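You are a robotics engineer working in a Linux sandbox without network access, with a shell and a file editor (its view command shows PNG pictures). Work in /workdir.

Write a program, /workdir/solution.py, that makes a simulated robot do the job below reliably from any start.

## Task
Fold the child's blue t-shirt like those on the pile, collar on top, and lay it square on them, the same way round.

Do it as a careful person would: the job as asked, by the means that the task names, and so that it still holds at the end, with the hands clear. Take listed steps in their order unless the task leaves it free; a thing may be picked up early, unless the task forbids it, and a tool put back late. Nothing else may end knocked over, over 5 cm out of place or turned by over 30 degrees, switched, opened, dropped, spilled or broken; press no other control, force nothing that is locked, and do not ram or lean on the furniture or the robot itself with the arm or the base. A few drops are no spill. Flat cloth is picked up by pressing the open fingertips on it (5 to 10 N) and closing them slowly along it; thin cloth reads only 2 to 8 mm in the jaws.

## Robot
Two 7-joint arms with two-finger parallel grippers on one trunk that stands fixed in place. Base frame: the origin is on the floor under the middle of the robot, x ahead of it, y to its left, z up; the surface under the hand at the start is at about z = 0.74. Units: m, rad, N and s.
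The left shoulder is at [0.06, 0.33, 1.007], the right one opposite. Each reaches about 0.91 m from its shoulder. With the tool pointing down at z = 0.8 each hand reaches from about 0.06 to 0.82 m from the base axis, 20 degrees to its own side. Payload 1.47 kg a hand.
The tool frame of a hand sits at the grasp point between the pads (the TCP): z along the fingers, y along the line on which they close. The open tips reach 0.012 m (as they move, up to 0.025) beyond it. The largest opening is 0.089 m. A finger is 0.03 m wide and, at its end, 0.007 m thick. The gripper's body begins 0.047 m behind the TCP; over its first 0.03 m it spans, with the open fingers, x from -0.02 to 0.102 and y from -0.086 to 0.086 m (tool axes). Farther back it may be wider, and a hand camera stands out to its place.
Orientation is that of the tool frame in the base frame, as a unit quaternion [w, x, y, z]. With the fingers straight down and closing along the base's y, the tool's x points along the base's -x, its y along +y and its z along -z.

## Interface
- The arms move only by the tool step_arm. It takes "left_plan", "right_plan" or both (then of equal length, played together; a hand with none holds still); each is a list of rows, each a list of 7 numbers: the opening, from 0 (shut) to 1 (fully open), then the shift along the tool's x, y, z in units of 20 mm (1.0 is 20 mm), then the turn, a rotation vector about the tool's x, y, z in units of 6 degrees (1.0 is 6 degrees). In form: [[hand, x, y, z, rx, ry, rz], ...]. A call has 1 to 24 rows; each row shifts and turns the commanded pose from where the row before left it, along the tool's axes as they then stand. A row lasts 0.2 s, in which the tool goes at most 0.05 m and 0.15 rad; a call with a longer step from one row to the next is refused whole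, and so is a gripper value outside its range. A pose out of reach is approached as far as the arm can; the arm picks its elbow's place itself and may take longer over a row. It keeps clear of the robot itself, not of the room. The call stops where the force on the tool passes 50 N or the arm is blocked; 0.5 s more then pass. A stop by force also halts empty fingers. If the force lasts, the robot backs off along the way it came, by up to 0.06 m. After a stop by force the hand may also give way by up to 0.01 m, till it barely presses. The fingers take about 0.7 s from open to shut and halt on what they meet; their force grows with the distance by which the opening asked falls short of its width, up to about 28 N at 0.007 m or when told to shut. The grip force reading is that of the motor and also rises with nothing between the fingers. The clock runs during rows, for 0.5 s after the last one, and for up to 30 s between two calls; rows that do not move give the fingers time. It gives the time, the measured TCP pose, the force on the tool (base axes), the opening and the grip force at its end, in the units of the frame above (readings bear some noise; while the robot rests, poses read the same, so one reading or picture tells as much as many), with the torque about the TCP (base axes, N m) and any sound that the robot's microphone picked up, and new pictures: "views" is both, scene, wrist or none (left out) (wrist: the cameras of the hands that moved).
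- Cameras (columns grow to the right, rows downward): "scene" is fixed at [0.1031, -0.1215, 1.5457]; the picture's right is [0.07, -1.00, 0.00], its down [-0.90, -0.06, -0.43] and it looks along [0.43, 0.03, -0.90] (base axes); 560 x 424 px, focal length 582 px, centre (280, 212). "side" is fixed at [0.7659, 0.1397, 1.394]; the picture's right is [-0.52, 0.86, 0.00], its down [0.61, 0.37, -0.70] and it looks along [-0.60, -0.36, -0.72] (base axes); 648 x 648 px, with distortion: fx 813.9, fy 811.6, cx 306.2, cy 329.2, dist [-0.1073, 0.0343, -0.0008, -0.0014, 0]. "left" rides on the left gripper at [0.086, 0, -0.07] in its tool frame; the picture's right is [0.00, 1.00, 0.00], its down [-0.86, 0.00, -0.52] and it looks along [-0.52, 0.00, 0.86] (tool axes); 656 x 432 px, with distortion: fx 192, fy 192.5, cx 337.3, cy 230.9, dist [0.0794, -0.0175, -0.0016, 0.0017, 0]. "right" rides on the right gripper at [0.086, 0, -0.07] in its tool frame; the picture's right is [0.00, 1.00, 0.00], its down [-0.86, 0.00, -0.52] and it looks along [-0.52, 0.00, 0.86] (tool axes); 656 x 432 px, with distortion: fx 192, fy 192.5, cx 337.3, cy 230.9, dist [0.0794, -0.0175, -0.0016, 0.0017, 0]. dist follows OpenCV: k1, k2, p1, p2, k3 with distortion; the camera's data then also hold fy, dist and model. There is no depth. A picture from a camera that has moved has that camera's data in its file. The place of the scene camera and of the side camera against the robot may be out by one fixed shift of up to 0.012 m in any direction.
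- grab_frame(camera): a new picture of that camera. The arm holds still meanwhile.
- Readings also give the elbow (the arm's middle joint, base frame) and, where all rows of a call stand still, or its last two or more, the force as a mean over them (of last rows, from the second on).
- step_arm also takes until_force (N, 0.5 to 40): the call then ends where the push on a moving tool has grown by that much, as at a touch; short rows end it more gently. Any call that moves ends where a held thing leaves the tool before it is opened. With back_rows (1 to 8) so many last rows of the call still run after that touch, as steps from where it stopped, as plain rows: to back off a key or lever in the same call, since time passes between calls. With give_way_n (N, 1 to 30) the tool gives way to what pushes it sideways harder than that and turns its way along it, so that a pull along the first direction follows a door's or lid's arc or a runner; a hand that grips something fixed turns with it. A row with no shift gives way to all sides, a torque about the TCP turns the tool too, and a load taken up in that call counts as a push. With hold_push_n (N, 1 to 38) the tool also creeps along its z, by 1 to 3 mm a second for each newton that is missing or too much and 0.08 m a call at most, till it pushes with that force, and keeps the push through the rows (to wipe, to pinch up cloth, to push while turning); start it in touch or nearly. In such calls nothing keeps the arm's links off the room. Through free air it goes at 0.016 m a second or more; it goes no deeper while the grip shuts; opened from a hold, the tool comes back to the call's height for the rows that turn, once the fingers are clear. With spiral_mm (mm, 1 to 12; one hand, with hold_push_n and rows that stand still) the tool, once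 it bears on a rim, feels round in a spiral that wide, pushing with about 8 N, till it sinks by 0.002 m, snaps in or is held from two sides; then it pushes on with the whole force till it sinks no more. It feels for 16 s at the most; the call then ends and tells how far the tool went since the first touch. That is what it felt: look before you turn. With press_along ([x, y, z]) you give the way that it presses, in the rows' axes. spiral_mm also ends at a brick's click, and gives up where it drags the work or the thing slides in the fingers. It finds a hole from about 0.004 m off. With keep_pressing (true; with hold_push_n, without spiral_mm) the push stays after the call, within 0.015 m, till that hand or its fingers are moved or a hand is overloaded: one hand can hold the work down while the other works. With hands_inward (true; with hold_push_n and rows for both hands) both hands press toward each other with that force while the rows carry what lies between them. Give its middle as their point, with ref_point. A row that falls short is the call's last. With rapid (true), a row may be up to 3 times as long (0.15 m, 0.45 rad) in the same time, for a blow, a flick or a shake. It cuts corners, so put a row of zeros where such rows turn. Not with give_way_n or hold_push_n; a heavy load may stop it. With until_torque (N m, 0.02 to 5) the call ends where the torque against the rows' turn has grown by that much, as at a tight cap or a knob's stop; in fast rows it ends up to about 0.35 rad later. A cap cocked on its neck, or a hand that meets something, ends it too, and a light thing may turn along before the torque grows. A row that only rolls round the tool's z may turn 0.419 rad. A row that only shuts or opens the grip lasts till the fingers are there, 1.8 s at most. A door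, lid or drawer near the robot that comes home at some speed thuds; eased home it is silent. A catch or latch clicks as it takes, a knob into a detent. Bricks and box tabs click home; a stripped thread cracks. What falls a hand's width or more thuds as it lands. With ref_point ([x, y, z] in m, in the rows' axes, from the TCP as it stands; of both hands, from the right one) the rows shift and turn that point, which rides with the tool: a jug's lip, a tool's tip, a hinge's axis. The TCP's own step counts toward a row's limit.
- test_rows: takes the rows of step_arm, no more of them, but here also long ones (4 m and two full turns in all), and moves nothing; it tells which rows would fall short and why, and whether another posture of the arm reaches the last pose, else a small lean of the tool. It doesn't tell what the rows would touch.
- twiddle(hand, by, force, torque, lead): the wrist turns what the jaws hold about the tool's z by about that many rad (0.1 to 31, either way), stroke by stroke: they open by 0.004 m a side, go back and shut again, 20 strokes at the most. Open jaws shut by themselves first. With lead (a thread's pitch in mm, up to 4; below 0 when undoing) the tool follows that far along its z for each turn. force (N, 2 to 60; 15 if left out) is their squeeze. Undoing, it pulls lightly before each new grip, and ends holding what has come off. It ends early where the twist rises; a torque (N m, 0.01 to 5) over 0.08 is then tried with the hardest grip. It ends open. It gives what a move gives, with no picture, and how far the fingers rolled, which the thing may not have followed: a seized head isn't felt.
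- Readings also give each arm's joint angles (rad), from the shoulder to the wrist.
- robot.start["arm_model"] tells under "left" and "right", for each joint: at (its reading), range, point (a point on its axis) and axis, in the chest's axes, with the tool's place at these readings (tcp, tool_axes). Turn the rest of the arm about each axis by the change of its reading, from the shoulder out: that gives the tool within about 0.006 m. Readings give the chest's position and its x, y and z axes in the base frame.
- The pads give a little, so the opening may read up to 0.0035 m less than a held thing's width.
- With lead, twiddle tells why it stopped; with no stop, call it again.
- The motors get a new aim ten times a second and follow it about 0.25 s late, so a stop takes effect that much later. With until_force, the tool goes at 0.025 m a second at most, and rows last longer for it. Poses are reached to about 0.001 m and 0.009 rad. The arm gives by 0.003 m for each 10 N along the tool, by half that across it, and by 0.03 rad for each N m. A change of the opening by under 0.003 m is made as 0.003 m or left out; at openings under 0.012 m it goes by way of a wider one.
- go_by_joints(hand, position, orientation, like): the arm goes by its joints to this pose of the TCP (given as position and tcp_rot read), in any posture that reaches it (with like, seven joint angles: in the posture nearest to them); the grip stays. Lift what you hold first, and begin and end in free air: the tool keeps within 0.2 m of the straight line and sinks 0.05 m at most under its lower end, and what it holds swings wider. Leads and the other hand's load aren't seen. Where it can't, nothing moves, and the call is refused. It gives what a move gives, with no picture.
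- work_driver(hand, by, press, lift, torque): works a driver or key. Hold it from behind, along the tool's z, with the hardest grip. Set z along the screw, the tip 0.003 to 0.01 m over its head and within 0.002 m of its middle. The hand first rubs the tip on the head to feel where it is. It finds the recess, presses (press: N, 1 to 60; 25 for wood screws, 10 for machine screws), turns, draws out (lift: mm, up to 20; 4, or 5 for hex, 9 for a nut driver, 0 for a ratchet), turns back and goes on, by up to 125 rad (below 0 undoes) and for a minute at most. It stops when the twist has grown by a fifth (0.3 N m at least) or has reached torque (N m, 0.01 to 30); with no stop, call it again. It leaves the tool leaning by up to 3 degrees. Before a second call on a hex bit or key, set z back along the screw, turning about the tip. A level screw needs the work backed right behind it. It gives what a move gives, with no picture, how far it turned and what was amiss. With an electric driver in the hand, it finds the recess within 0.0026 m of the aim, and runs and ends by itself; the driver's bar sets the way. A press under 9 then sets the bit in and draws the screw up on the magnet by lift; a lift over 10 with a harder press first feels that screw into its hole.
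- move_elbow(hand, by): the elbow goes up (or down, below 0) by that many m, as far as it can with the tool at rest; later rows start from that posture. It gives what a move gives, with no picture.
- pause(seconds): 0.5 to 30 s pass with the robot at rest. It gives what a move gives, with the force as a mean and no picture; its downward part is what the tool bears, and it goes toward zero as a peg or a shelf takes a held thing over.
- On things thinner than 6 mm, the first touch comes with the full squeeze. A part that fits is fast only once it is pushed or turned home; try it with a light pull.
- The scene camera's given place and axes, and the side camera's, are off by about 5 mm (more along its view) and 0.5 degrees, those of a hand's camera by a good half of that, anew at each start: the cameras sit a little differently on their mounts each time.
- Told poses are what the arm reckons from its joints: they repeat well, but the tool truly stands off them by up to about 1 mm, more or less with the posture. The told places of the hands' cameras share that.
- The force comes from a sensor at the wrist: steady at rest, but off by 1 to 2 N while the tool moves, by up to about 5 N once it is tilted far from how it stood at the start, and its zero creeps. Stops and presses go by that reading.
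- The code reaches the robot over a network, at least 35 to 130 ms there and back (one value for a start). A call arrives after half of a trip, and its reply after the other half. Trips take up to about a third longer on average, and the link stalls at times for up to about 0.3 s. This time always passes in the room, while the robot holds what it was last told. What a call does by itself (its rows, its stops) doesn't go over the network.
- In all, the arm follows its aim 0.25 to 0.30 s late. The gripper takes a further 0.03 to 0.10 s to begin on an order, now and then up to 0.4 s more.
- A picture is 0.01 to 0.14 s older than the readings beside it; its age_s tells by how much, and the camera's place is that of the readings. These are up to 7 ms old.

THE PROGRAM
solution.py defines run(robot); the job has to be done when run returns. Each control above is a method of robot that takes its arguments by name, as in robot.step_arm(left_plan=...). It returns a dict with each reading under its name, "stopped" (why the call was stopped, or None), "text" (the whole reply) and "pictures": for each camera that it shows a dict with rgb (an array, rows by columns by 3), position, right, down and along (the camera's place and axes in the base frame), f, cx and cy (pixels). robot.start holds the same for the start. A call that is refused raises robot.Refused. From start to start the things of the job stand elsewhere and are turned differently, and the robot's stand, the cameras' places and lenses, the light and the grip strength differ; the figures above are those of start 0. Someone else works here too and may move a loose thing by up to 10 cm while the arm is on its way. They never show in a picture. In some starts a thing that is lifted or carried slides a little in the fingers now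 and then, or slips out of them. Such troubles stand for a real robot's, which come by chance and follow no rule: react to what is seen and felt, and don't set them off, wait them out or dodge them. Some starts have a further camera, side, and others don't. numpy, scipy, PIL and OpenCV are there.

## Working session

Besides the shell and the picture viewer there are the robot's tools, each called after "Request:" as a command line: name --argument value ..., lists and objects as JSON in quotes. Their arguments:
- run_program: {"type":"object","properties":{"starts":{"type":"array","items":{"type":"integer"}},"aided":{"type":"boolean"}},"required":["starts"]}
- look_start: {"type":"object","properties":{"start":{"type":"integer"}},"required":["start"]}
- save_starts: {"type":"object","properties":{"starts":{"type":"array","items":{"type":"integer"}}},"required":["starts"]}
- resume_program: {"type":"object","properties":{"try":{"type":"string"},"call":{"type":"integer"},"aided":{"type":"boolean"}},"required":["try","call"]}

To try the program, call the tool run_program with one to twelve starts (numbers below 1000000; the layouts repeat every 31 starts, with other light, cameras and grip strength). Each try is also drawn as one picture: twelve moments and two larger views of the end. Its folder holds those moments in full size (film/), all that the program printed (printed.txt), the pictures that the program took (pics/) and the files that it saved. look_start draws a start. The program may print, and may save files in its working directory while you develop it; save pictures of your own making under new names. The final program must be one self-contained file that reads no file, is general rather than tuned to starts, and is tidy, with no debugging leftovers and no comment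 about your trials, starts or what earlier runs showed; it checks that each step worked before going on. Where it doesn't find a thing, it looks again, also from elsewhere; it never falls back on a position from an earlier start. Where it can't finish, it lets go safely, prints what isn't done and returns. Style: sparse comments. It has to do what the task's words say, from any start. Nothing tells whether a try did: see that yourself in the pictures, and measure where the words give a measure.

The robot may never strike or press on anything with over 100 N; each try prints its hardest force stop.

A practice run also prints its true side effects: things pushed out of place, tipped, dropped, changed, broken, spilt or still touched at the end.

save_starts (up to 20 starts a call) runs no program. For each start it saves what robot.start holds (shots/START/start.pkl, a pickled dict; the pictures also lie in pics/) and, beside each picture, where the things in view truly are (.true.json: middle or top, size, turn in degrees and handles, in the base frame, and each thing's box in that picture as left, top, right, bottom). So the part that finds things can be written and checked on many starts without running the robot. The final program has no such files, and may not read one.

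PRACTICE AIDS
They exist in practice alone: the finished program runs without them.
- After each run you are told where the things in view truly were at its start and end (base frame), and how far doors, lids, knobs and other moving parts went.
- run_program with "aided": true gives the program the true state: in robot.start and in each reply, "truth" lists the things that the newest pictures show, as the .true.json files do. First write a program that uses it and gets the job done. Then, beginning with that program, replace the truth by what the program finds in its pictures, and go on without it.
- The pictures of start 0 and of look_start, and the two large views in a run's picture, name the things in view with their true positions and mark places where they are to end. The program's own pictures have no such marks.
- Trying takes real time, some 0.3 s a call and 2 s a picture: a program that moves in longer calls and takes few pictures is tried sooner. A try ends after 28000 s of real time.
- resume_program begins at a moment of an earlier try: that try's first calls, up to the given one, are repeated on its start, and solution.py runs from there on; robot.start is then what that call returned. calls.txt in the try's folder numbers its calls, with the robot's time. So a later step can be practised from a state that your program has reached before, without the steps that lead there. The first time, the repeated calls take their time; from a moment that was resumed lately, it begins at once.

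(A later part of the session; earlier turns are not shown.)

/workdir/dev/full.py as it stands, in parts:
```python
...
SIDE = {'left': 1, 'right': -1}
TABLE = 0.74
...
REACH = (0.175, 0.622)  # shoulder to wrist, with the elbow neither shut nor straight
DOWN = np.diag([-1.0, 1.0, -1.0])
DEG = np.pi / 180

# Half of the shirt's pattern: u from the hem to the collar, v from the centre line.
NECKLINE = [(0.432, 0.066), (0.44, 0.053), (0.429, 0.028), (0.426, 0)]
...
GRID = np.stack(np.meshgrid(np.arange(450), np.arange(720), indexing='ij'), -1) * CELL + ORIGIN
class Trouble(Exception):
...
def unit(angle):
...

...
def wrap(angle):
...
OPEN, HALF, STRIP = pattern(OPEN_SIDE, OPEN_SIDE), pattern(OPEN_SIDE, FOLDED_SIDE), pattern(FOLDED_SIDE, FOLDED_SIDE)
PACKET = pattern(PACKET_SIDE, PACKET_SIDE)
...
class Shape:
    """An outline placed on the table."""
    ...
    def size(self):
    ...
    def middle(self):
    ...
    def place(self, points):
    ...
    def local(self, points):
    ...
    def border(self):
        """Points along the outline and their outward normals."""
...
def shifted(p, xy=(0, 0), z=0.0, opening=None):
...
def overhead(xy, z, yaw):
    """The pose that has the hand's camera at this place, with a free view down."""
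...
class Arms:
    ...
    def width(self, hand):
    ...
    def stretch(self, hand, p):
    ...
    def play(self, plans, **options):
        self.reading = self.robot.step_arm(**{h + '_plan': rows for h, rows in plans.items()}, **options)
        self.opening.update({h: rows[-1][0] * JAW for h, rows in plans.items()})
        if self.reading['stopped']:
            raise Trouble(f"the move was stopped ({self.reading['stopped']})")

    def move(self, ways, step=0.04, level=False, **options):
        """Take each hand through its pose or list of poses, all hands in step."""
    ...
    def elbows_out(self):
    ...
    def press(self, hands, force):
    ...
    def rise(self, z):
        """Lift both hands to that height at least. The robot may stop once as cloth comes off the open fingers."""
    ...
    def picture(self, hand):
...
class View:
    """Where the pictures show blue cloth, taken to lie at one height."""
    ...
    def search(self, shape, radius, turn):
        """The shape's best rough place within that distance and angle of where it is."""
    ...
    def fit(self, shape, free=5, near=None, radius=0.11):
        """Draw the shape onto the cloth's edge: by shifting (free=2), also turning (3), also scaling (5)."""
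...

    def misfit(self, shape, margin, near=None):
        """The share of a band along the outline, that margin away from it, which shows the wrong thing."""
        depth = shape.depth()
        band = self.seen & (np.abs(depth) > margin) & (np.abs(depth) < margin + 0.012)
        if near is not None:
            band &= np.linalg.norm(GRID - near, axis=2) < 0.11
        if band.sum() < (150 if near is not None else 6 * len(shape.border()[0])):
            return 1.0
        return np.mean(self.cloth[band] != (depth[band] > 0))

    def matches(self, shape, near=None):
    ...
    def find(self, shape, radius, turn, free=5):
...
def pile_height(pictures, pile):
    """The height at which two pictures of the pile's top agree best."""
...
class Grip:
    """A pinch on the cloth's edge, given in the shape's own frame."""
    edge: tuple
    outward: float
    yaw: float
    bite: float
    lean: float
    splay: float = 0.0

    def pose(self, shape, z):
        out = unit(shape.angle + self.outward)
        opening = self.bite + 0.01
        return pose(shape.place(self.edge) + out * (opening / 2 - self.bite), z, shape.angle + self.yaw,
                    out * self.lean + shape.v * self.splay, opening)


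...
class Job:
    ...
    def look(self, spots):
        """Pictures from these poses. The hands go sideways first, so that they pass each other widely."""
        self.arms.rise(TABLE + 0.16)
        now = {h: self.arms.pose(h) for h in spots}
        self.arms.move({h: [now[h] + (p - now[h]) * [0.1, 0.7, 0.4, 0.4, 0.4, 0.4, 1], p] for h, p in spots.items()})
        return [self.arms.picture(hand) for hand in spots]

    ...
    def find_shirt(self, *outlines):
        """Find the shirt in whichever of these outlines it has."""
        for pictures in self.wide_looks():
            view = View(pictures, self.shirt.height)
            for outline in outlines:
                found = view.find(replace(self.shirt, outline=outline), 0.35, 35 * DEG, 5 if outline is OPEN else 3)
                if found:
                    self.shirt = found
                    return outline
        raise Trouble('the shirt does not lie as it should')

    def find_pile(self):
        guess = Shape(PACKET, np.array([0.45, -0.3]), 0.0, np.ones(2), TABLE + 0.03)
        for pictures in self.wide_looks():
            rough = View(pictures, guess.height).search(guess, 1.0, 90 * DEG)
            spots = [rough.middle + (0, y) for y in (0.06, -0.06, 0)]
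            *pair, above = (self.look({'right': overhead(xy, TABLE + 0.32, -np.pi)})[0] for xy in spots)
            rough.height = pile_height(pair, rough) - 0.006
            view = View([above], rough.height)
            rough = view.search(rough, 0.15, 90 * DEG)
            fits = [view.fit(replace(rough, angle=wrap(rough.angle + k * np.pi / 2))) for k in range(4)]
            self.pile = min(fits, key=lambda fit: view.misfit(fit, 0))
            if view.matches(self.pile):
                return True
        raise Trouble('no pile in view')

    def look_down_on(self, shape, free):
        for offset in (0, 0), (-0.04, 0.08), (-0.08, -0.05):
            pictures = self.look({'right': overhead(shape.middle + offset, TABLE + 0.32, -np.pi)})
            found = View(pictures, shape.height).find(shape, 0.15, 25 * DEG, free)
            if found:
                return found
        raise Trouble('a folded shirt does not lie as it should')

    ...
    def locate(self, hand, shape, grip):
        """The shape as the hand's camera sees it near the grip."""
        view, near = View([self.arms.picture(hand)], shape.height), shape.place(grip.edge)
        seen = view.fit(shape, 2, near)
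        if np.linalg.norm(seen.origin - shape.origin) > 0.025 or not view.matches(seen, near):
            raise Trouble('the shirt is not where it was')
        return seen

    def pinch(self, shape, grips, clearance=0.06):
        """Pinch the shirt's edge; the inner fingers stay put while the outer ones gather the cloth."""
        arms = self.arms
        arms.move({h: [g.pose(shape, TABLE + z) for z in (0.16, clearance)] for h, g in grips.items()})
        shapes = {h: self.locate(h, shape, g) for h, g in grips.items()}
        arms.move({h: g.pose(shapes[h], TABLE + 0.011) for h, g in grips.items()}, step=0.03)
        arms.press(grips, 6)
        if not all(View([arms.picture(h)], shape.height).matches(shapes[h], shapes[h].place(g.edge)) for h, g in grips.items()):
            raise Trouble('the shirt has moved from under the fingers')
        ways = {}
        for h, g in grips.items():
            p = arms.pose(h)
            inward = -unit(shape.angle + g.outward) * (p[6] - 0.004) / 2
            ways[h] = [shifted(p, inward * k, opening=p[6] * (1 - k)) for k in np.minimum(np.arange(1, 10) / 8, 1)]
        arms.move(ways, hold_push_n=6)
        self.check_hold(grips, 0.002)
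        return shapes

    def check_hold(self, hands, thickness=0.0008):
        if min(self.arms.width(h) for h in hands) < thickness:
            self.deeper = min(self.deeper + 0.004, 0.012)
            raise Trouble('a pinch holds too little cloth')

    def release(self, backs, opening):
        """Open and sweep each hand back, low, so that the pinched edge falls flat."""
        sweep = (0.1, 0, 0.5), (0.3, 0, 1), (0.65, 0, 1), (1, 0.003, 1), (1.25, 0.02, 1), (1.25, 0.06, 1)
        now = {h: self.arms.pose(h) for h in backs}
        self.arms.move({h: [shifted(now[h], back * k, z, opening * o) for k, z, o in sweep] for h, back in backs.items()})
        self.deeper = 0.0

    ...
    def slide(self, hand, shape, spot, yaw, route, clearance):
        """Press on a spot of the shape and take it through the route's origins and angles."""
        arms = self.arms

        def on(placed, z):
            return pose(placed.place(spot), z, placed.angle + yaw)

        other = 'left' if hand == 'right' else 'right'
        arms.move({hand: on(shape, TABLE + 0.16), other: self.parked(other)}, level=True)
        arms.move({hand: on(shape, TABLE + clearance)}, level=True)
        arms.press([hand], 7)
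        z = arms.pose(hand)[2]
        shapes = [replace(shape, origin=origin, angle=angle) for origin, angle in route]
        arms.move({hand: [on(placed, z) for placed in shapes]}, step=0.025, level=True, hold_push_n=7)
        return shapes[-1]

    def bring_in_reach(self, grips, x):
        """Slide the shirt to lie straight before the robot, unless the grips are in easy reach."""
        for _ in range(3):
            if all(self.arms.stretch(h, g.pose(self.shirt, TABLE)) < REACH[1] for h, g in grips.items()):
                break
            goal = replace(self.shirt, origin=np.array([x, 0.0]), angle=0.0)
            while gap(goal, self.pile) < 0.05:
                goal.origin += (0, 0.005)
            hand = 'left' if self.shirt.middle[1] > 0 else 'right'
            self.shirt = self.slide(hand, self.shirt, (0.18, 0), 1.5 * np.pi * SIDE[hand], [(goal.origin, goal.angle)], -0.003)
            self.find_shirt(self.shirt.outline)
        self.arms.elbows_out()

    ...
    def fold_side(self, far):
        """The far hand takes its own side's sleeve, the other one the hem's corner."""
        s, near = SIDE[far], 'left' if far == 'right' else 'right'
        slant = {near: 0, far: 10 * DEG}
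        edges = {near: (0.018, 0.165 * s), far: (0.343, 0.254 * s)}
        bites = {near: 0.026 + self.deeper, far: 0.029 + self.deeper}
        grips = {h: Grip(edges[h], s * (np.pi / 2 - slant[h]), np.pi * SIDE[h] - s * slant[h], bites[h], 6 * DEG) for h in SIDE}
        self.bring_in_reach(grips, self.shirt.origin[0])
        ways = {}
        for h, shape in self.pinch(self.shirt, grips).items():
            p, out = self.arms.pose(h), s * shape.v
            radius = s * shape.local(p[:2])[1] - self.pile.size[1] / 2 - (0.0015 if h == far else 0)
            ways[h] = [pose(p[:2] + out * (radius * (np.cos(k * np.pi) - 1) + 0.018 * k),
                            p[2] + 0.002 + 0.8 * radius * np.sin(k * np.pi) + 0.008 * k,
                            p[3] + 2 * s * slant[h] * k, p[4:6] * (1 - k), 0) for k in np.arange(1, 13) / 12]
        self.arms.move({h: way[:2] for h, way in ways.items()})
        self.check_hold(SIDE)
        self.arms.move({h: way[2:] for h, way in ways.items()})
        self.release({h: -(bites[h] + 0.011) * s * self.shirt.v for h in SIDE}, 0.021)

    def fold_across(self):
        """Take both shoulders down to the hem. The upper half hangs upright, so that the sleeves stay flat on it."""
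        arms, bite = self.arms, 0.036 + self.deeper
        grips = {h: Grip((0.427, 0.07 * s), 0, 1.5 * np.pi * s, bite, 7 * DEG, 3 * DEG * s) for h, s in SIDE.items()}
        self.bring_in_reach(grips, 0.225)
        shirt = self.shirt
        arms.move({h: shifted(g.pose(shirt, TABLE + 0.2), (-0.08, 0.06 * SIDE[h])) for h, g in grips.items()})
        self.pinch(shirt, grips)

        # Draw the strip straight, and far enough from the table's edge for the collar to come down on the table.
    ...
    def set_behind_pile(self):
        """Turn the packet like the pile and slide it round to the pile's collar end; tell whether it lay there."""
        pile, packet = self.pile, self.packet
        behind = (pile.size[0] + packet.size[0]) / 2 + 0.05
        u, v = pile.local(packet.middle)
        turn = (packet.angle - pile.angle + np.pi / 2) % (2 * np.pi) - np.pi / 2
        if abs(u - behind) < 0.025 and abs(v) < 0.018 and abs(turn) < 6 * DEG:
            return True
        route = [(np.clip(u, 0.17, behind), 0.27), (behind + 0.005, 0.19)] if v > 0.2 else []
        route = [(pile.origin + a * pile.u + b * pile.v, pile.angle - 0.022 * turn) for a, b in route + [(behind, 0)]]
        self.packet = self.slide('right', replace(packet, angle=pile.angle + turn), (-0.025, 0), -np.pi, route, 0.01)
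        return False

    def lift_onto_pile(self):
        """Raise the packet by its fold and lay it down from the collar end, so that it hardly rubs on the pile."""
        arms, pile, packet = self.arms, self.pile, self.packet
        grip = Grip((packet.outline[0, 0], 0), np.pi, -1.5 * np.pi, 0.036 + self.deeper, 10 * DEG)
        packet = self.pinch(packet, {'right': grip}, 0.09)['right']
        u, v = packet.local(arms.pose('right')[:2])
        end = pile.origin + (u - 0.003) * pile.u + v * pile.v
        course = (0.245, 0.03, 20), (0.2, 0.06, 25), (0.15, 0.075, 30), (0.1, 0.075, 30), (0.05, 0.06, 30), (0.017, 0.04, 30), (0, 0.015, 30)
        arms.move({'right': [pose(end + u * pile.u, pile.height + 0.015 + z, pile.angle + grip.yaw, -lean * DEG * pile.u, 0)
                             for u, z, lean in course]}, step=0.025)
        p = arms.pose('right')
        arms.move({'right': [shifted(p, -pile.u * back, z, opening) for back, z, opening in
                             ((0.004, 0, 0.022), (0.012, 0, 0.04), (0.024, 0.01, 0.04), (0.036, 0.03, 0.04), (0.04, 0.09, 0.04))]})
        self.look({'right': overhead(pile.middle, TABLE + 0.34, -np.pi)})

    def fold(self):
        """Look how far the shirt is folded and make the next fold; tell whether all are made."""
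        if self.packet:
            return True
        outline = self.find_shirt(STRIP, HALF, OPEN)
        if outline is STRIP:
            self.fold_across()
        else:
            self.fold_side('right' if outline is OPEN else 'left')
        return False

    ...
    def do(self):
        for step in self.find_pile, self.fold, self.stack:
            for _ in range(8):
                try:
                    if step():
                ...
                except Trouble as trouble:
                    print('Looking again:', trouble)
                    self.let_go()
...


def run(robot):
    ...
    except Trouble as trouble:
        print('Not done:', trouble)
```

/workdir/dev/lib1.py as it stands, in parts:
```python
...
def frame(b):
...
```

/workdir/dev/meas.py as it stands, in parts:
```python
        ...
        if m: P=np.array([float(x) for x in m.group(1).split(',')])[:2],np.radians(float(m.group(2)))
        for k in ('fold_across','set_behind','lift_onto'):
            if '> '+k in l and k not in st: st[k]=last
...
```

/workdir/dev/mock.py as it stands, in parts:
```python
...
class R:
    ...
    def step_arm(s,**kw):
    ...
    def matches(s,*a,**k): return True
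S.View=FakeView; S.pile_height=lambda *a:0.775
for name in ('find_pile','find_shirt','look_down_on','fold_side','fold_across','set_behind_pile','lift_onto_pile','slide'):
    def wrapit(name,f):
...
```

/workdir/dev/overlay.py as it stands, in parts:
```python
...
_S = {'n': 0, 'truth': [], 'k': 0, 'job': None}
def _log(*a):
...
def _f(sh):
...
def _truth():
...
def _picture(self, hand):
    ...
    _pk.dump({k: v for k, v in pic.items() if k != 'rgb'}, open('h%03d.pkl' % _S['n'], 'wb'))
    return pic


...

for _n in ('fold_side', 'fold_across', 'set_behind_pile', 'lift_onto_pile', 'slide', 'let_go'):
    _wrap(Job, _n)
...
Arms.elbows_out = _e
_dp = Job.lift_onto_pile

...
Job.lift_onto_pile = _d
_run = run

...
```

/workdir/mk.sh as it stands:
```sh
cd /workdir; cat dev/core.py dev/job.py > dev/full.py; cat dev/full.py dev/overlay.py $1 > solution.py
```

```bash
cd /workdir && cp dev/job.py dev/job_v2.py && cp dev/core.py dev/core_v2.py && cat > dev/job.py <<'EOF'


# ---------------------------------------------------------------- the job

@dataclass
class Grip:
    """A pinch on the cloth's edge, given in the shape's own frame."""
    edge: tuple
    outward: float
    yaw: float
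    bite: float
    lean: float
    splay: float = 0.0

    def pose(self, shape, z):
        out = unit(shape.angle + self.outward)
        opening = self.bite + 0.01
        return pose(shape.place(self.edge) + out * (opening / 2 - self.bite), z, shape.angle + self.yaw,
                    out * self.lean + shape.v * self.splay, opening)


def gap(a, b):
    return cKDTree(a.border()[0]).query(b.border()[0])[0].min()


class Job:
    def __init__(self, robot):
        self.arms = Arms(robot)
        self.shirt = Shape(OPEN, np.array([0.28, 0.0]), 0.0, np.ones(2), TABLE + 0.002)
        self.pile = self.packet = None
        self.lifted = False
        self.deeper = 0.0   # added to the bite after a pinch that held too little
        self.trail = {}     # the poses that the held cloth has been taken through

    # looking

    def look(self, spots):
        """Pictures from these poses. The hands go sideways first, so that they pass each other widely."""
        self.arms.rise(TABLE + 0.16)
        now = {h: self.arms.pose(h) for h in spots}
        self.arms.move({h: [now[h] + (p - now[h]) * [0.1, 0.7, 0.4, 0.4, 0.4, 0.4, 1], p] for h, p in spots.items()})
        return [self.arms.picture(hand) for hand in spots]

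    def look_down(self, xy):
        return self.look({'right': overhead(xy, TABLE + 0.32, -np.pi)})[0]

    def wide_looks(self):
        for x, y in (0, 0), (0.06, 0.1), (-0.06, -0.12):
            y += np.clip(self.shirt.middle[1], -0.05, 0.05)
            yield self.look({h: overhead((0.53 + x, y + 0.19 * s), TABLE + 0.44, np.pi * s) for h, s in SIDE.items()})

    def find_shirt(self, *outlines):
        """Find the shirt in whichever of these outlines it has."""
        for pictures in self.wide_looks():
            view = View(pictures, self.shirt.height)
            for outline in outlines:
                found = view.find(replace(self.shirt, outline=outline), 0.35, 35 * DEG, 5 if outline is OPEN else 3)
                if found:
                    self.shirt = found
                    return outline
        raise Trouble('the shirt does not lie as it should')

    def find_pile(self):
        guess = Shape(PACKET, np.array([0.45, -0.3]), 0.0, np.ones(2), TABLE + 0.03)
        for pictures in self.wide_looks():
            rough = View(pictures, guess.height).search(guess, 1.0, 90 * DEG)
            *pair, above = (self.look_down(rough.middle + (0, y)) for y in (0.06, -0.06, 0))
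            rough.height = pile_height(pair, rough) - 0.006
            view = View([above], rough.height)
            rough = view.search(rough, 0.15, 90 * DEG)
            fits = [view.fit(replace(rough, angle=wrap(rough.angle + k * np.pi / 2))) for k in range(4)]
            self.pile = min(fits, key=lambda fit: view.misfit(fit, 0))
            if view.matches(self.pile):
                return True
        raise Trouble('no pile in view')

    def find_folded(self, shape, free):
        for offset in (0, 0), (-0.04, 0.08), (-0.08, -0.05):
            found = View([self.look_down(shape.middle + offset)], shape.height).find(shape, 0.15, 25 * DEG, free)
            if found:
                return found
        raise Trouble('a folded shirt does not lie as it should')

    def locate(self, picture, shape, spot):
        """The shape as a close picture shows it near that spot of its outline."""
        view, near = View([picture], shape.height), shape.place(spot)
        seen = view.fit(shape, 2, near)
        if np.linalg.norm(seen.origin - shape.origin) > 0.025 or not view.matches(seen, near):
            raise Trouble('a shirt is not where it was')
        return seen

    def overhang(self):
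        """How far cloth reaches beyond the pile at its collar end, and at most on the other three sides."""
        pile = self.pile
        u, v = pile.local(GRID[View([self.look_down(pile.middle)], pile.height + 0.025).cloth]).T
        near = (u > -0.2) & (u < 0.45) & (np.abs(v) < 0.2)
        if not near.any():
            raise Trouble('no pile in view')
        half = pile.size / 2
        return u[near].max() - half[0], max(-u[near].min() - half[0], np.abs(v[near]).max() - half[1])

    # handling

    def parked(self, hand):
        return pose((0.42, 0.3 * SIDE[hand]), TABLE + 0.26, np.pi * SIDE[hand])

    def hover(self, shape, grips, clearance=0.06):
        """Bring the hands over the grips; give the shape as each of them sees it from there."""
        self.arms.move({h: [g.pose(shape, TABLE + z) for z in (0.16, clearance)] for h, g in grips.items()})
        return {h: self.locate(self.arms.picture(h), shape, g.edge) for h, g in grips.items()}

    def pinch(self, shapes, grips, floor=TABLE):
        """Pinch the shirt's edge; the inner fingers stay put while the outer ones gather the cloth."""
        arms, ways = self.arms, {}
        arms.move({h: g.pose(shapes[h], floor + 0.011) for h, g in grips.items()}, step=0.03)
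        arms.press(grips, 6)
        for h, g in grips.items():
            if floor == TABLE and not View([arms.picture(h)], shapes[h].height).matches(shapes[h], shapes[h].place(g.edge)):
                raise Trouble('the shirt has moved from under the fingers')
            p = arms.pose(h)
            inward = -unit(shapes[h].angle + g.outward) * (p[6] - 0.004) / 2
            ways[h] = [shifted(p, inward * k, opening=p[6] * (1 - k)) for k in np.minimum(np.arange(1, 10) / 8, 1)]
        arms.move(ways, hold_push_n=6)
        self.check_hold(grips, TWO_LAYERS)
        self.trail = {h: [shifted(arms.pose(h), z=0.004)] for h in grips}

    def check_hold(self, hands, thickness):
        if min(self.arms.width(h) for h in hands) < thickness:
            self.deeper = min(self.deeper + 0.004, 0.012)
            raise Trouble('a pinch holds too little cloth')

    def carry(self, ways, step=0.04, thickness=ONE_LAYER):
        for hand, way in ways.items():
            self.trail[hand] += way
        self.arms.move(ways, step)
        self.check_hold(ways, thickness)

    def release(self, backs, opening):
        """Open and sweep each hand back, low, so that the pinched edge falls flat."""
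        self.trail, self.deeper = {}, 0.0
        sweep = (0.1, 0, 0.5), (0.3, 0, 1), (0.65, 0, 1), (1, 0.003, 1), (1.25, 0.02, 1), (1.25, 0.06, 1)
        now = {h: self.arms.pose(h) for h in backs}
        self.arms.move({h: [shifted(now[h], back * k, z, opening * o) for k, z, o in sweep] for h, back in backs.items()})

    def let_go(self):
        """Lay back what is still held, the way it came, and lift the open hands."""
        arms, trail = self.arms, self.trail
        self.trail = {}
        holding = [h for h in trail if arms.width(h) > ONE_LAYER]
        with suppress(Trouble):
            if holding:
                reached = np.linalg.norm((trail[holding[0]] - arms.pose(holding[0]))[:, :3], axis=1).argmin()
                arms.move({h: [shifted(p, z=0 if h in holding else 0.03) for p in way[reached::-1]] for h, way in trail.items()})
        with suppress(Trouble):
            arms.move({h: [shifted(arms.pose(h), opening=max(arms.opening[h], 0.04))] * 3 for h in SIDE})
        arms.rise(TABLE + 0.16)

    def slide(self, hand, shape, spot, yaw, route, clearance):
        """Press on a spot of the shape and take it through the route's origins and angles."""
        arms = self.arms

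        def on(placed, z):
            return pose(placed.place(spot), z, placed.angle + yaw)

        other = 'left' if hand == 'right' else 'right'
        arms.move({hand: on(shape, TABLE + 0.16), other: self.parked(other)}, level=True)
        if not View([arms.picture(hand)], shape.height).matches(shape):
            raise Trouble('the shirt is not where it was')
        arms.move({hand: on(shape, TABLE + clearance)}, level=True)
        arms.press([hand], 7)
        z = arms.pose(hand)[2]
        shapes = [replace(shape, origin=origin, angle=angle) for origin, angle in route]
        arms.move({hand: [on(placed, z) for placed in shapes]}, step=0.025, level=True, hold_push_n=7)
        return shapes[-1]

    def bring_in_reach(self, grips, x):
        """Slide the shirt to lie straight before the robot, unless the grips are in easy reach."""
        for _ in range(3):
            if all(self.arms.stretch(h, g.pose(self.shirt, TABLE)) < REACH[1] for h, g in grips.items()):
                break
            goal = replace(self.shirt, origin=np.array([x, 0.0]), angle=0.0)
            while gap(goal, self.pile) < 0.05:
                goal.origin += (0, 0.005)
            hand = 'left' if self.shirt.middle[1] > 0 else 'right'
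            self.shirt = self.slide(hand, self.shirt, (0.18, 0), 1.5 * np.pi * SIDE[hand], [(goal.origin, goal.angle)], -0.003)
            self.find_shirt(self.shirt.outline)
        self.arms.elbows_out()

    # steps

    def fold_side(self, far):
        """The far hand takes its own side's sleeve, the other one the hem's corner."""
        s, near = SIDE[far], 'left' if far == 'right' else 'right'
        slant = {near: 0, far: 10 * DEG}
        edges = {near: (0.018, 0.165 * s), far: (0.343, 0.254 * s)}
        bites = {near: 0.026 + self.deeper, far: 0.029 + self.deeper}
        creases = {near: self.pile.size[1] / 2 - 0.003, far: self.pile.size[1] / 2 + 0.0015}
        grips = {h: Grip(edges[h], s * (np.pi / 2 - slant[h]), np.pi * SIDE[h] - s * slant[h], bites[h], 6 * DEG) for h in SIDE}
        self.bring_in_reach(grips, self.shirt.origin[0])
        shapes, ways = self.hover(self.shirt, grips), {}
        self.pinch(shapes, grips)
        for h, shape in shapes.items():
            p, out = self.arms.pose(h), s * shape.v
            radius = s * shape.local(p[:2])[1] - creases[h]
            ways[h] = [pose(p[:2] + out * (radius * (np.cos(k * np.pi) - 1) + 0.018 * k),
                            p[2] + 0.002 + 0.8 * radius * np.sin(k * np.pi) + 0.008 * k,
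                            p[3] + 2 * s * slant[h] * k, p[4:6] * (1 - k), 0) for k in np.arange(1, 13) / 12]
        for part in slice(2), slice(2, None):
            self.carry({h: way[part] for h, way in ways.items()})
        self.release({h: -(bites[h] + 0.011) * s * self.shirt.v for h in SIDE}, 0.021)

    def fold_across(self):
        """Take both shoulders down to the hem. The upper half hangs upright, so that the sleeves stay flat on it."""
        arms, bite = self.arms, 0.036 + self.deeper
        grips = {h: Grip((0.427, 0.07 * s), 0, 1.5 * np.pi * s, bite, 7 * DEG, 3 * DEG * s) for h, s in SIDE.items()}
        self.bring_in_reach(grips, 0.225)
        shirt = self.shirt
        arms.move({h: shifted(g.pose(shirt, TABLE + 0.2), (-0.08, 0.06 * SIDE[h])) for h, g in grips.items()})
        self.pinch(self.hover(shirt, grips), grips)

        # Draw the strip straight, and far enough from the table's edge for the collar to come down on the table.
        draw = max(0.03, 0.30 - shirt.origin[0]) * shirt.u
        drawn = {h: shifted(arms.pose(h), draw + 0.003 * s * shirt.v, 0.015) for h, s in SIDE.items()}
        self.carry({h: [shifted(arms.pose(h), z=0.015), p] for h, p in drawn.items()}, thickness=TWO_LAYERS)
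        self.trail = {h: [p] for h, p in drawn.items()}
        shirt = replace(shirt, origin=shirt.origin + draw)
        crease = 0.406 - self.pile.size[0]

        def arch(shape, h, k):
            u, v = shape.local(drawn[h][:2])
            c, s = np.cos(k * np.pi), abs(np.sin(k * np.pi))
            return pose(shape.origin + (crease + (u - crease) * c * abs(c) ** 0.7 + 0.028 * k) * shape.u + v * shape.v,
                        drawn[h][2] + 0.93 * (u - crease) * s ** 1.7 - 0.003 * k, shape.angle + grips[h].yaw,
                        shape.v * grips[h].splay + shape.u * (7 - 17 * k) * DEG, 0)

        self.carry({h: [arch(shirt, h, k / 14) for k in range(1, 8)] for h in SIDE}, 0.045)
        view = View([arms.picture(h) for h in SIDE], shirt.height + 0.004)
        hem = view.fit(shirt, 5, shirt.origin - 0.03 * shirt.u, 0.15)
        if view.matches(hem, hem.origin):
            along = np.mean([p[:2] for p in drawn.values()], axis=0) - hem.origin
            shirt = replace(shirt, origin=hem.origin, angle=np.arctan2(along[1], along[0]))
        self.carry({h: [arch(shirt, h, k / 14) for k in range(8, 15)] for h in SIDE}, 0.045)
        self.packet = Shape(PACKET, shirt.place((0.08, 0)), shirt.angle + np.pi, self.pile.scale, TABLE + 0.015)
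        self.release({h: -(bite + 0.007) * shirt.u for h in SIDE}, 0.027)
        arms.rise(TABLE + 0.16)
        arms.move({'left': shifted(arms.pose('left'), (0.05, 0.2), 0.1)})
        arms.move({'left': self.parked('left')})

    def set_behind_pile(self):
        """Turn the packet like the pile and slide it round to the pile's collar end; tell whether it lay there."""
        pile, packet = self.pile, self.packet
        behind = (pile.size[0] + packet.size[0]) / 2 + 0.05
        u, v = pile.local(packet.middle)
        turn = (packet.angle - pile.angle + np.pi / 2) % (2 * np.pi) - np.pi / 2
        if abs(u - behind) < 0.025 and abs(v) < 0.018 and abs(turn) < 6 * DEG:
            return True

        # The lower layers lag behind the fingers: go a little too far and come back, which evens them out.
        beyond = -np.clip(turn, -4 * DEG, 4 * DEG)
        route = [(np.clip(u, 0.17, behind), 0.27, beyond), (behind + 0.005, 0.19, beyond)] if v > 0.2 else []
        route += [(behind, -0.003 * np.sign(v), beyond), (behind, 0.003 * np.sign(v), 0)]
        route = [(pile.origin + a * pile.u + b * pile.v, pile.angle + c) for a, b, c in route]
        self.packet = self.slide('right', replace(packet, angle=pile.angle + turn), (-0.025, 0), -np.pi, route, 0.01)
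        return False

    def fold_grip(self):
        return Grip((PACKET[0, 0], 0), np.pi, -1.5 * np.pi, 0.031 + self.deeper, 10 * DEG)

    def draw_onto_pile(self, packet, floor):
        """Raise the packet by its fold and lay it down from the collar end, so that it hardly rubs on the pile."""
        arms, pile, grip = self.arms, self.pile, self.fold_grip()
        self.pinch({'right': packet}, {'right': grip}, floor)
        u, v = packet.local(arms.pose('right')[:2])
        end = pile.origin + (u - 0.003) * pile.u + v * pile.v
        left = pile.local(packet.middle)[0]
        course = [(0.25, 0.03, 20), (0.2, 0.06, 25), (0.15, 0.075, 30), (0.1, 0.075, 30), (0.05, 0.06, 30), (0.007, 0.04, 30),
                  (-0.01, 0.02, 30), (0, 0.015, 30)]
        self.lifted = True
        self.carry({'right': [pose(end + u * pile.u, pile.height + 0.013 + z, pile.angle + grip.yaw, -lean * DEG * pile.u, 0)
                              for u, z, lean in course if u < left]}, 0.025)
        self.trail, p = {}, arms.pose('right')
        arms.move({'right': [shifted(p, -pile.u * back, z, opening) for back, z, opening in
                             ((0.004, 0, 0.022), (0.012, 0, 0.04), (0.024, 0.01, 0.04), (0.036, 0.03, 0.04), (0.04, 0.09, 0.04))]})

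    def fold(self):
        """Look how far the shirt is folded and make the next fold; tell whether all are made."""
        if self.packet:
            return True
        outline = self.find_shirt(STRIP, HALF, OPEN)
        if outline is STRIP:
            self.fold_across()
        else:
            self.fold_side('right' if outline is OPEN else 'left')
        return False

    def stack(self):
        """Look where the packet lies and take it a step further; tell whether it lies square on the pile."""
        if self.lifted:
            behind, beside = self.overhang()
            if max(behind, beside) < 0.025:
                return True
            if behind < 0.025:
                raise Trouble('the shirt does not lie square on the pile')
            if behind < self.packet.size[0]:
                packet = replace(self.packet, origin=self.pile.origin + behind * self.pile.u, angle=self.pile.angle)
                self.arms.move({'right': self.fold_grip().pose(packet, TABLE + 0.16)})
                self.draw_onto_pile(packet, self.pile.height + 0.02)
                return False
            self.lifted = False
        self.pile = self.find_folded(self.pile, 3)
        self.packet = self.find_folded(self.packet, 5)
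        if self.set_behind_pile():
            packet = self.hover(self.packet, {'right': self.fold_grip()}, 0.09)['right']
            self.draw_onto_pile(packet, TABLE)
        return False

    def do(self):
        for step, aim in (self.find_pile, 'finding the pile'), (self.fold, 'folding the shirt'), (self.stack, 'laying it square on the pile'):
            for _ in range(8):
                try:
                    if step():
                        break
                except Trouble as trouble:
                    print('Looking again:', trouble)
                    self.let_go()
            else:
                raise Trouble(aim)


def run(robot):
    try:
        Job(robot).do()
    except Trouble as trouble:
        print('Not done:', trouble)
EOF
python - <<'EOF'
import re
s=open('/workdir/dev/core.py').read()
s=s.replace("""DEG = np.pi / 180
""","""DEG = np.pi / 180
ONE_LAYER, TWO_LAYERS = 0.0008, 0.0017  # least openings of shut jaws with cloth in them
""")
s=s.replace("""        self.reading = self.robot.step_arm(**{h + '_plan': rows for h, rows in plans.items()}, **options)
""","""        try:
            self.reading = self.robot.step_arm(**{h + '_plan': rows for h, rows in plans.items()}, **options)
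        except self.robot.Refused as why:
            raise Trouble(f'the move was refused ({why})') from None
""")
open('/workdir/dev/core.py','w').write(s)
s=open('/workdir/dev/overlay.py').read()
s=s.replace("'lift_onto_pile', 'slide'","'draw_onto_pile', 'slide'").replace("'look_down_on'","'find_folded'")
a=s.index('_dp = Job.lift_onto_pile'); b=s.index('_run = run')
s=s[:a]+'''_oh = Job.overhang


def _o(self):
    out = _oh(self)
    _truth()
    View([_S['last']], 0.795).matches(replace(self.pile, height=0.795))
    _log('   overhang %.3f %.3f' % out)
    return out


Job.overhang = _o
'''+s[b:]
s=s.replace("    return pic\n","    _S['last'] = pic\n    return pic\n")
open('/workdir/dev/overlay.py','w').write(s)
s=open('/workdir/dev/mock.py').read()
s=s.replace("'look_down_on'","'find_folded'").replace("'lift_onto_pile'","'draw_onto_pile'").replace("S.View=FakeView;","S.View=FakeView; S.Job.overhang=lambda s:(0,0);")
open('/workdir/dev/mock.py','w').write(s)
s=open('/workdir/dev/meas.py').read()
s=s.replace("'lift_onto'","'draw_onto'")
open('/workdir/dev/meas.py','w').write(s)
EOF
sh mk.sh; python dev/mock.py dev/full.py 2>&1 | cut -c1-200 | head -40
```

```text
0 t128 j7 2.5 lean fold_sr:6 fold_sl:6 slider:0 find_s:0 fold_a:10 sliderP:0 find_f:0 draw_o:23 gap fold_a:31 
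1 t113 j7 2.5 lean fold_sr:6 fold_sl:6 fold_a:10 sliderP:0 find_f:0 draw_o:30 gap fold_a:31 
2 t124 j7 2.5 lean fold_sr:6 fold_sl:6 slidel:0 find_s:0 fold_a:10 sliderP:0 find_f:0 draw_o:30 gap fold_a:31 
3 t124 j7 2.5 lean fold_sr:6 fold_sl:6 slidel:0 find_s:0 fold_a:10 sliderP:0 find_f:0 draw_o:23 gap fold_a:31 
4 t114 j7 2.5 lean fold_sr:6 fold_sl:6 fold_a:10 sliderP:0 find_f:0 draw_o:27 gap fold_a:31 
5 t113 j7 2.5 lean fold_sr:6 fold_sl:6 fold_a:10 sliderP:0 find_f:0 draw_o:29 gap fold_a:31 
6 t124 j7 2.5 lean fold_sr:6 fold_sl:6 slidel:0 find_s:0 fold_a:10 sliderP:0 find_f:0 draw_o:26 gap fold_a:31 
7 t115 j7 2.9 lean fold_sr:6 fold_sl:6 fold_a:10 sliderP:0 find_f:0 draw_o:23 gap fold_a:28 sliderP:19 
8 t125 j7 2.5 lean fold_sr:6 fold_sl:6 slidel:0 find_s:0 fold_a:10 sliderP:0 find_f:0 draw_o:23 gap fold_a:31 
9 t125 j7 2.5 lean fold_sr:9 fold_sl:6 slidel:0 find_s:0 fold_a:10 sliderP:0 find_f:0 draw_o:23 gap fold_a:31 
10 t115 j7 2.8 lean fold_sr:6 fold_sl:6 fold_a:10 sliderP:2 find_f:0 draw_o:25 gap fold_a:29 sliderP:33 
11 t124 j7 2.5 lean fold_sr:6 fold_sl:6 slidel:0 find_s:0 fold_a:10 sliderP:0 find_f:0 draw_o:23 gap fold_a:31 
12 t124 j7 2.5 lean fold_sr:6 fold_sl:6 slidel:0 find_s:0 fold_a:10 sliderP:0 find_f:0 draw_o:30 gap fold_a:31 
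13 t137 j7 2.5 lean fold_sr:23 slidel:0 find_s:0 fold_sl:6 slider:0 fold_a:10 sliderP:21 find_f:3 draw_o:30 gap fold_a:31 
14 t126 j7 2.5 lean fold_sr:6 fold_sl:6 slidel:0 find_s:0 fold_a:10 sliderP:0 find_f:0 draw_o:23 gap fold_a:31 
15 t125 j7 2.5 lean fold_sr:10 fold_sl:6 slidel:0 find_s:0 fold_a:10 sliderP:0 find_f:0 draw_o:23 gap fold_a:31 
16 t113 j7 2.8 lean fold_sr:6 fold_sl:6 fold_a:10 sliderP:0 find_f:0 draw_o:26 gap fold_a:27 sliderP:24 
17 t125 j7 2.5 lean fold_sr:10 fold_sl:6 slidel:0 find_s:0 fold_a:10 sliderP:0 find_f:0 draw_o:23 gap fold_a:31 
18 t126 j7 2.5 lean fold_sr:6 fold_sl:6 slidel:0 find_s:0 fold_a:10 sliderP:0 find_f:0 draw_o:23 gap fold_a:31 
19 t126 j7 2.5 lean fold_sr:6 fold_sl:6 slidel:0 find_s:0 fold_a:10 sliderP:0 find_f:0 draw_o:23 gap fold_a:31 
20 t112 j7 2.5 lean fold_sr:6 fold_sl:6 fold_a:10 sliderP:0 find_f:0 draw_o:24 gap fold_a:31 
21 t123 j7 2.5 lean fold_sr:8 slidel:0 find_s:0 fold_sl:6 fold_a:10 sliderP:0 find_f:0 draw_o:23 gap fold_a:31 
22 t123 j7 2.5 lean fold_sr:12 fold_sl:6 slidel:0 find_s:0 fold_a:10 sliderP:0 find_f:0 draw_o:30 gap fold_a:31 
23 t123 j7 2.5 lean fold_sr:6 fold_sl:6 slidel:0 find_s:0 fold_a:10 sliderP:0 find_f:0 draw_o:23 gap fold_a:31 
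24 t124 j7 2.5 lean fold_sr:6 fold_sl:6 slidel:0 find_s:0 fold_a:10 sliderP:0 find_f:0 draw_o:30 gap fold_a:31 
25 t129 j7 2.5 lean fold_sr:6 fold_sl:15 slider:0 find_s:0 fold_a:10 sliderP:0 find_f:0 draw_o:27 gap fold_a:31 
26 t123 j7 2.5 lean fold_sr:25 fold_sl:6 slidel:0 find_s:0 fold_a:10 sliderP:0 find_f:0 draw_o:23 gap fold_a:31 
27 t126 j7 2.5 lean fold_sr:18 fold_sl:6 slidel:0 find_s:0 fold_a:10 sliderP:3 find_f:0 draw_o:27 gap fold_a:31 
28 t114 j7 2.6 lean fold_sr:6 fold_sl:6 fold_a:10 sliderP:0 find_f:0 draw_o:24 gap fold_a:30 sliderP:38 
29 t124 j7 2.5 lean fold_sr:15 fold_sl:6 slidel:0 find_s:0 fold_a:10 sliderP:0 find_f:0 draw_o:23 gap fold_a:31 
30 t127 j7 2.5 lean fold_sr:6 fold_sl:6 slidel:0 find_s:0 fold_a:10 sliderP:0 find_f:0 draw_o:23 gap fold_a:31 
```

```bash
cd /workdir && python - <<'EOF'
s=open('/workdir/dev/core.py').read()
s=s.replace("def misfit(self, shape, margin, near=None):","def misfit(self, shape, margin, near=None, radius=0.11):")
s=s.replace("band &= np.linalg.norm(GRID - near, axis=2) < 0.11","band &= np.linalg.norm(GRID - near, axis=2) < radius")
open('/workdir/dev/core.py','w').write(s)
s=open('/workdir/dev/job.py').read()
s=s.replace("""        if not View([arms.picture(hand)], shape.height).matches(shape):
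            raise Trouble('the shirt is not where it was')
""","""        self.check_in_place(hand, shape)
""")
s=s.replace("""    def overhang(self):""","""    def check_in_place(self, hand, shape):
        if View([self.arms.picture(hand)], shape.height).misfit(shape, 0.02, shape.middle, 0.3) > 0.15:
            raise Trouble('a shirt is not where it was')

    def overhang(self):""")
s=s.replace("""0.09)['right']
            self.draw""","""0.09)['right']
            self.check_in_place('right', self.pile)
            self.draw""")
open('/workdir/dev/job.py','w').write(s)
s=open('/workdir/dev/overlay.py').read()
s=s.replace("_run = run","""_cip = Job.check_in_place


def _c(self, hand, shape):
    try:
        _cip(self, hand, shape)
    except Trouble:
        _log('   CIP FAILED')
        if not globals().get('LENIENT'): raise
    finally:
        v = View([_S['last']], shape.height)
        _log('   inplace pic', _S['n'], _f(shape), [round(float(v.misfit(replace(shape, origin=shape.origin + d), 0.02, shape.middle + d, 0.3)), 2) for d in np.array([(0, 0), (0.04, 0), (-0.04, 0), (0, 0.04), (0, -0.04)])])


Job.check_in_place = _c
LENIENT = True
_run = run""")
open('/workdir/dev/overlay.py','w').write(s)
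s=open('/workdir/dev/mock.py').read()
s=s.replace("S.View=FakeView;","S.View=FakeView; S.Job.check_in_place=lambda *a:None;")
open('/workdir/dev/mock.py','w').write(s)
EOF
sh mk.sh; python dev/mock.py dev/full.py 0 7 13| cut -c1-200
```

```text
0 t128 j7 2.5 lean fold_sr:6 fold_sl:6 slider:0 find_s:0 fold_a:10 sliderP:0 find_f:0 draw_o:23 gap fold_a:31 
7 t115 j7 2.9 lean fold_sr:6 fold_sl:6 fold_a:10 sliderP:0 find_f:0 draw_o:23 gap fold_a:28 sliderP:19 
13 t137 j7 2.5 lean fold_sr:23 slidel:0 find_s:0 fold_sl:6 slider:0 fold_a:10 sliderP:21 find_f:3 draw_o:30 gap fold_a:31 
```

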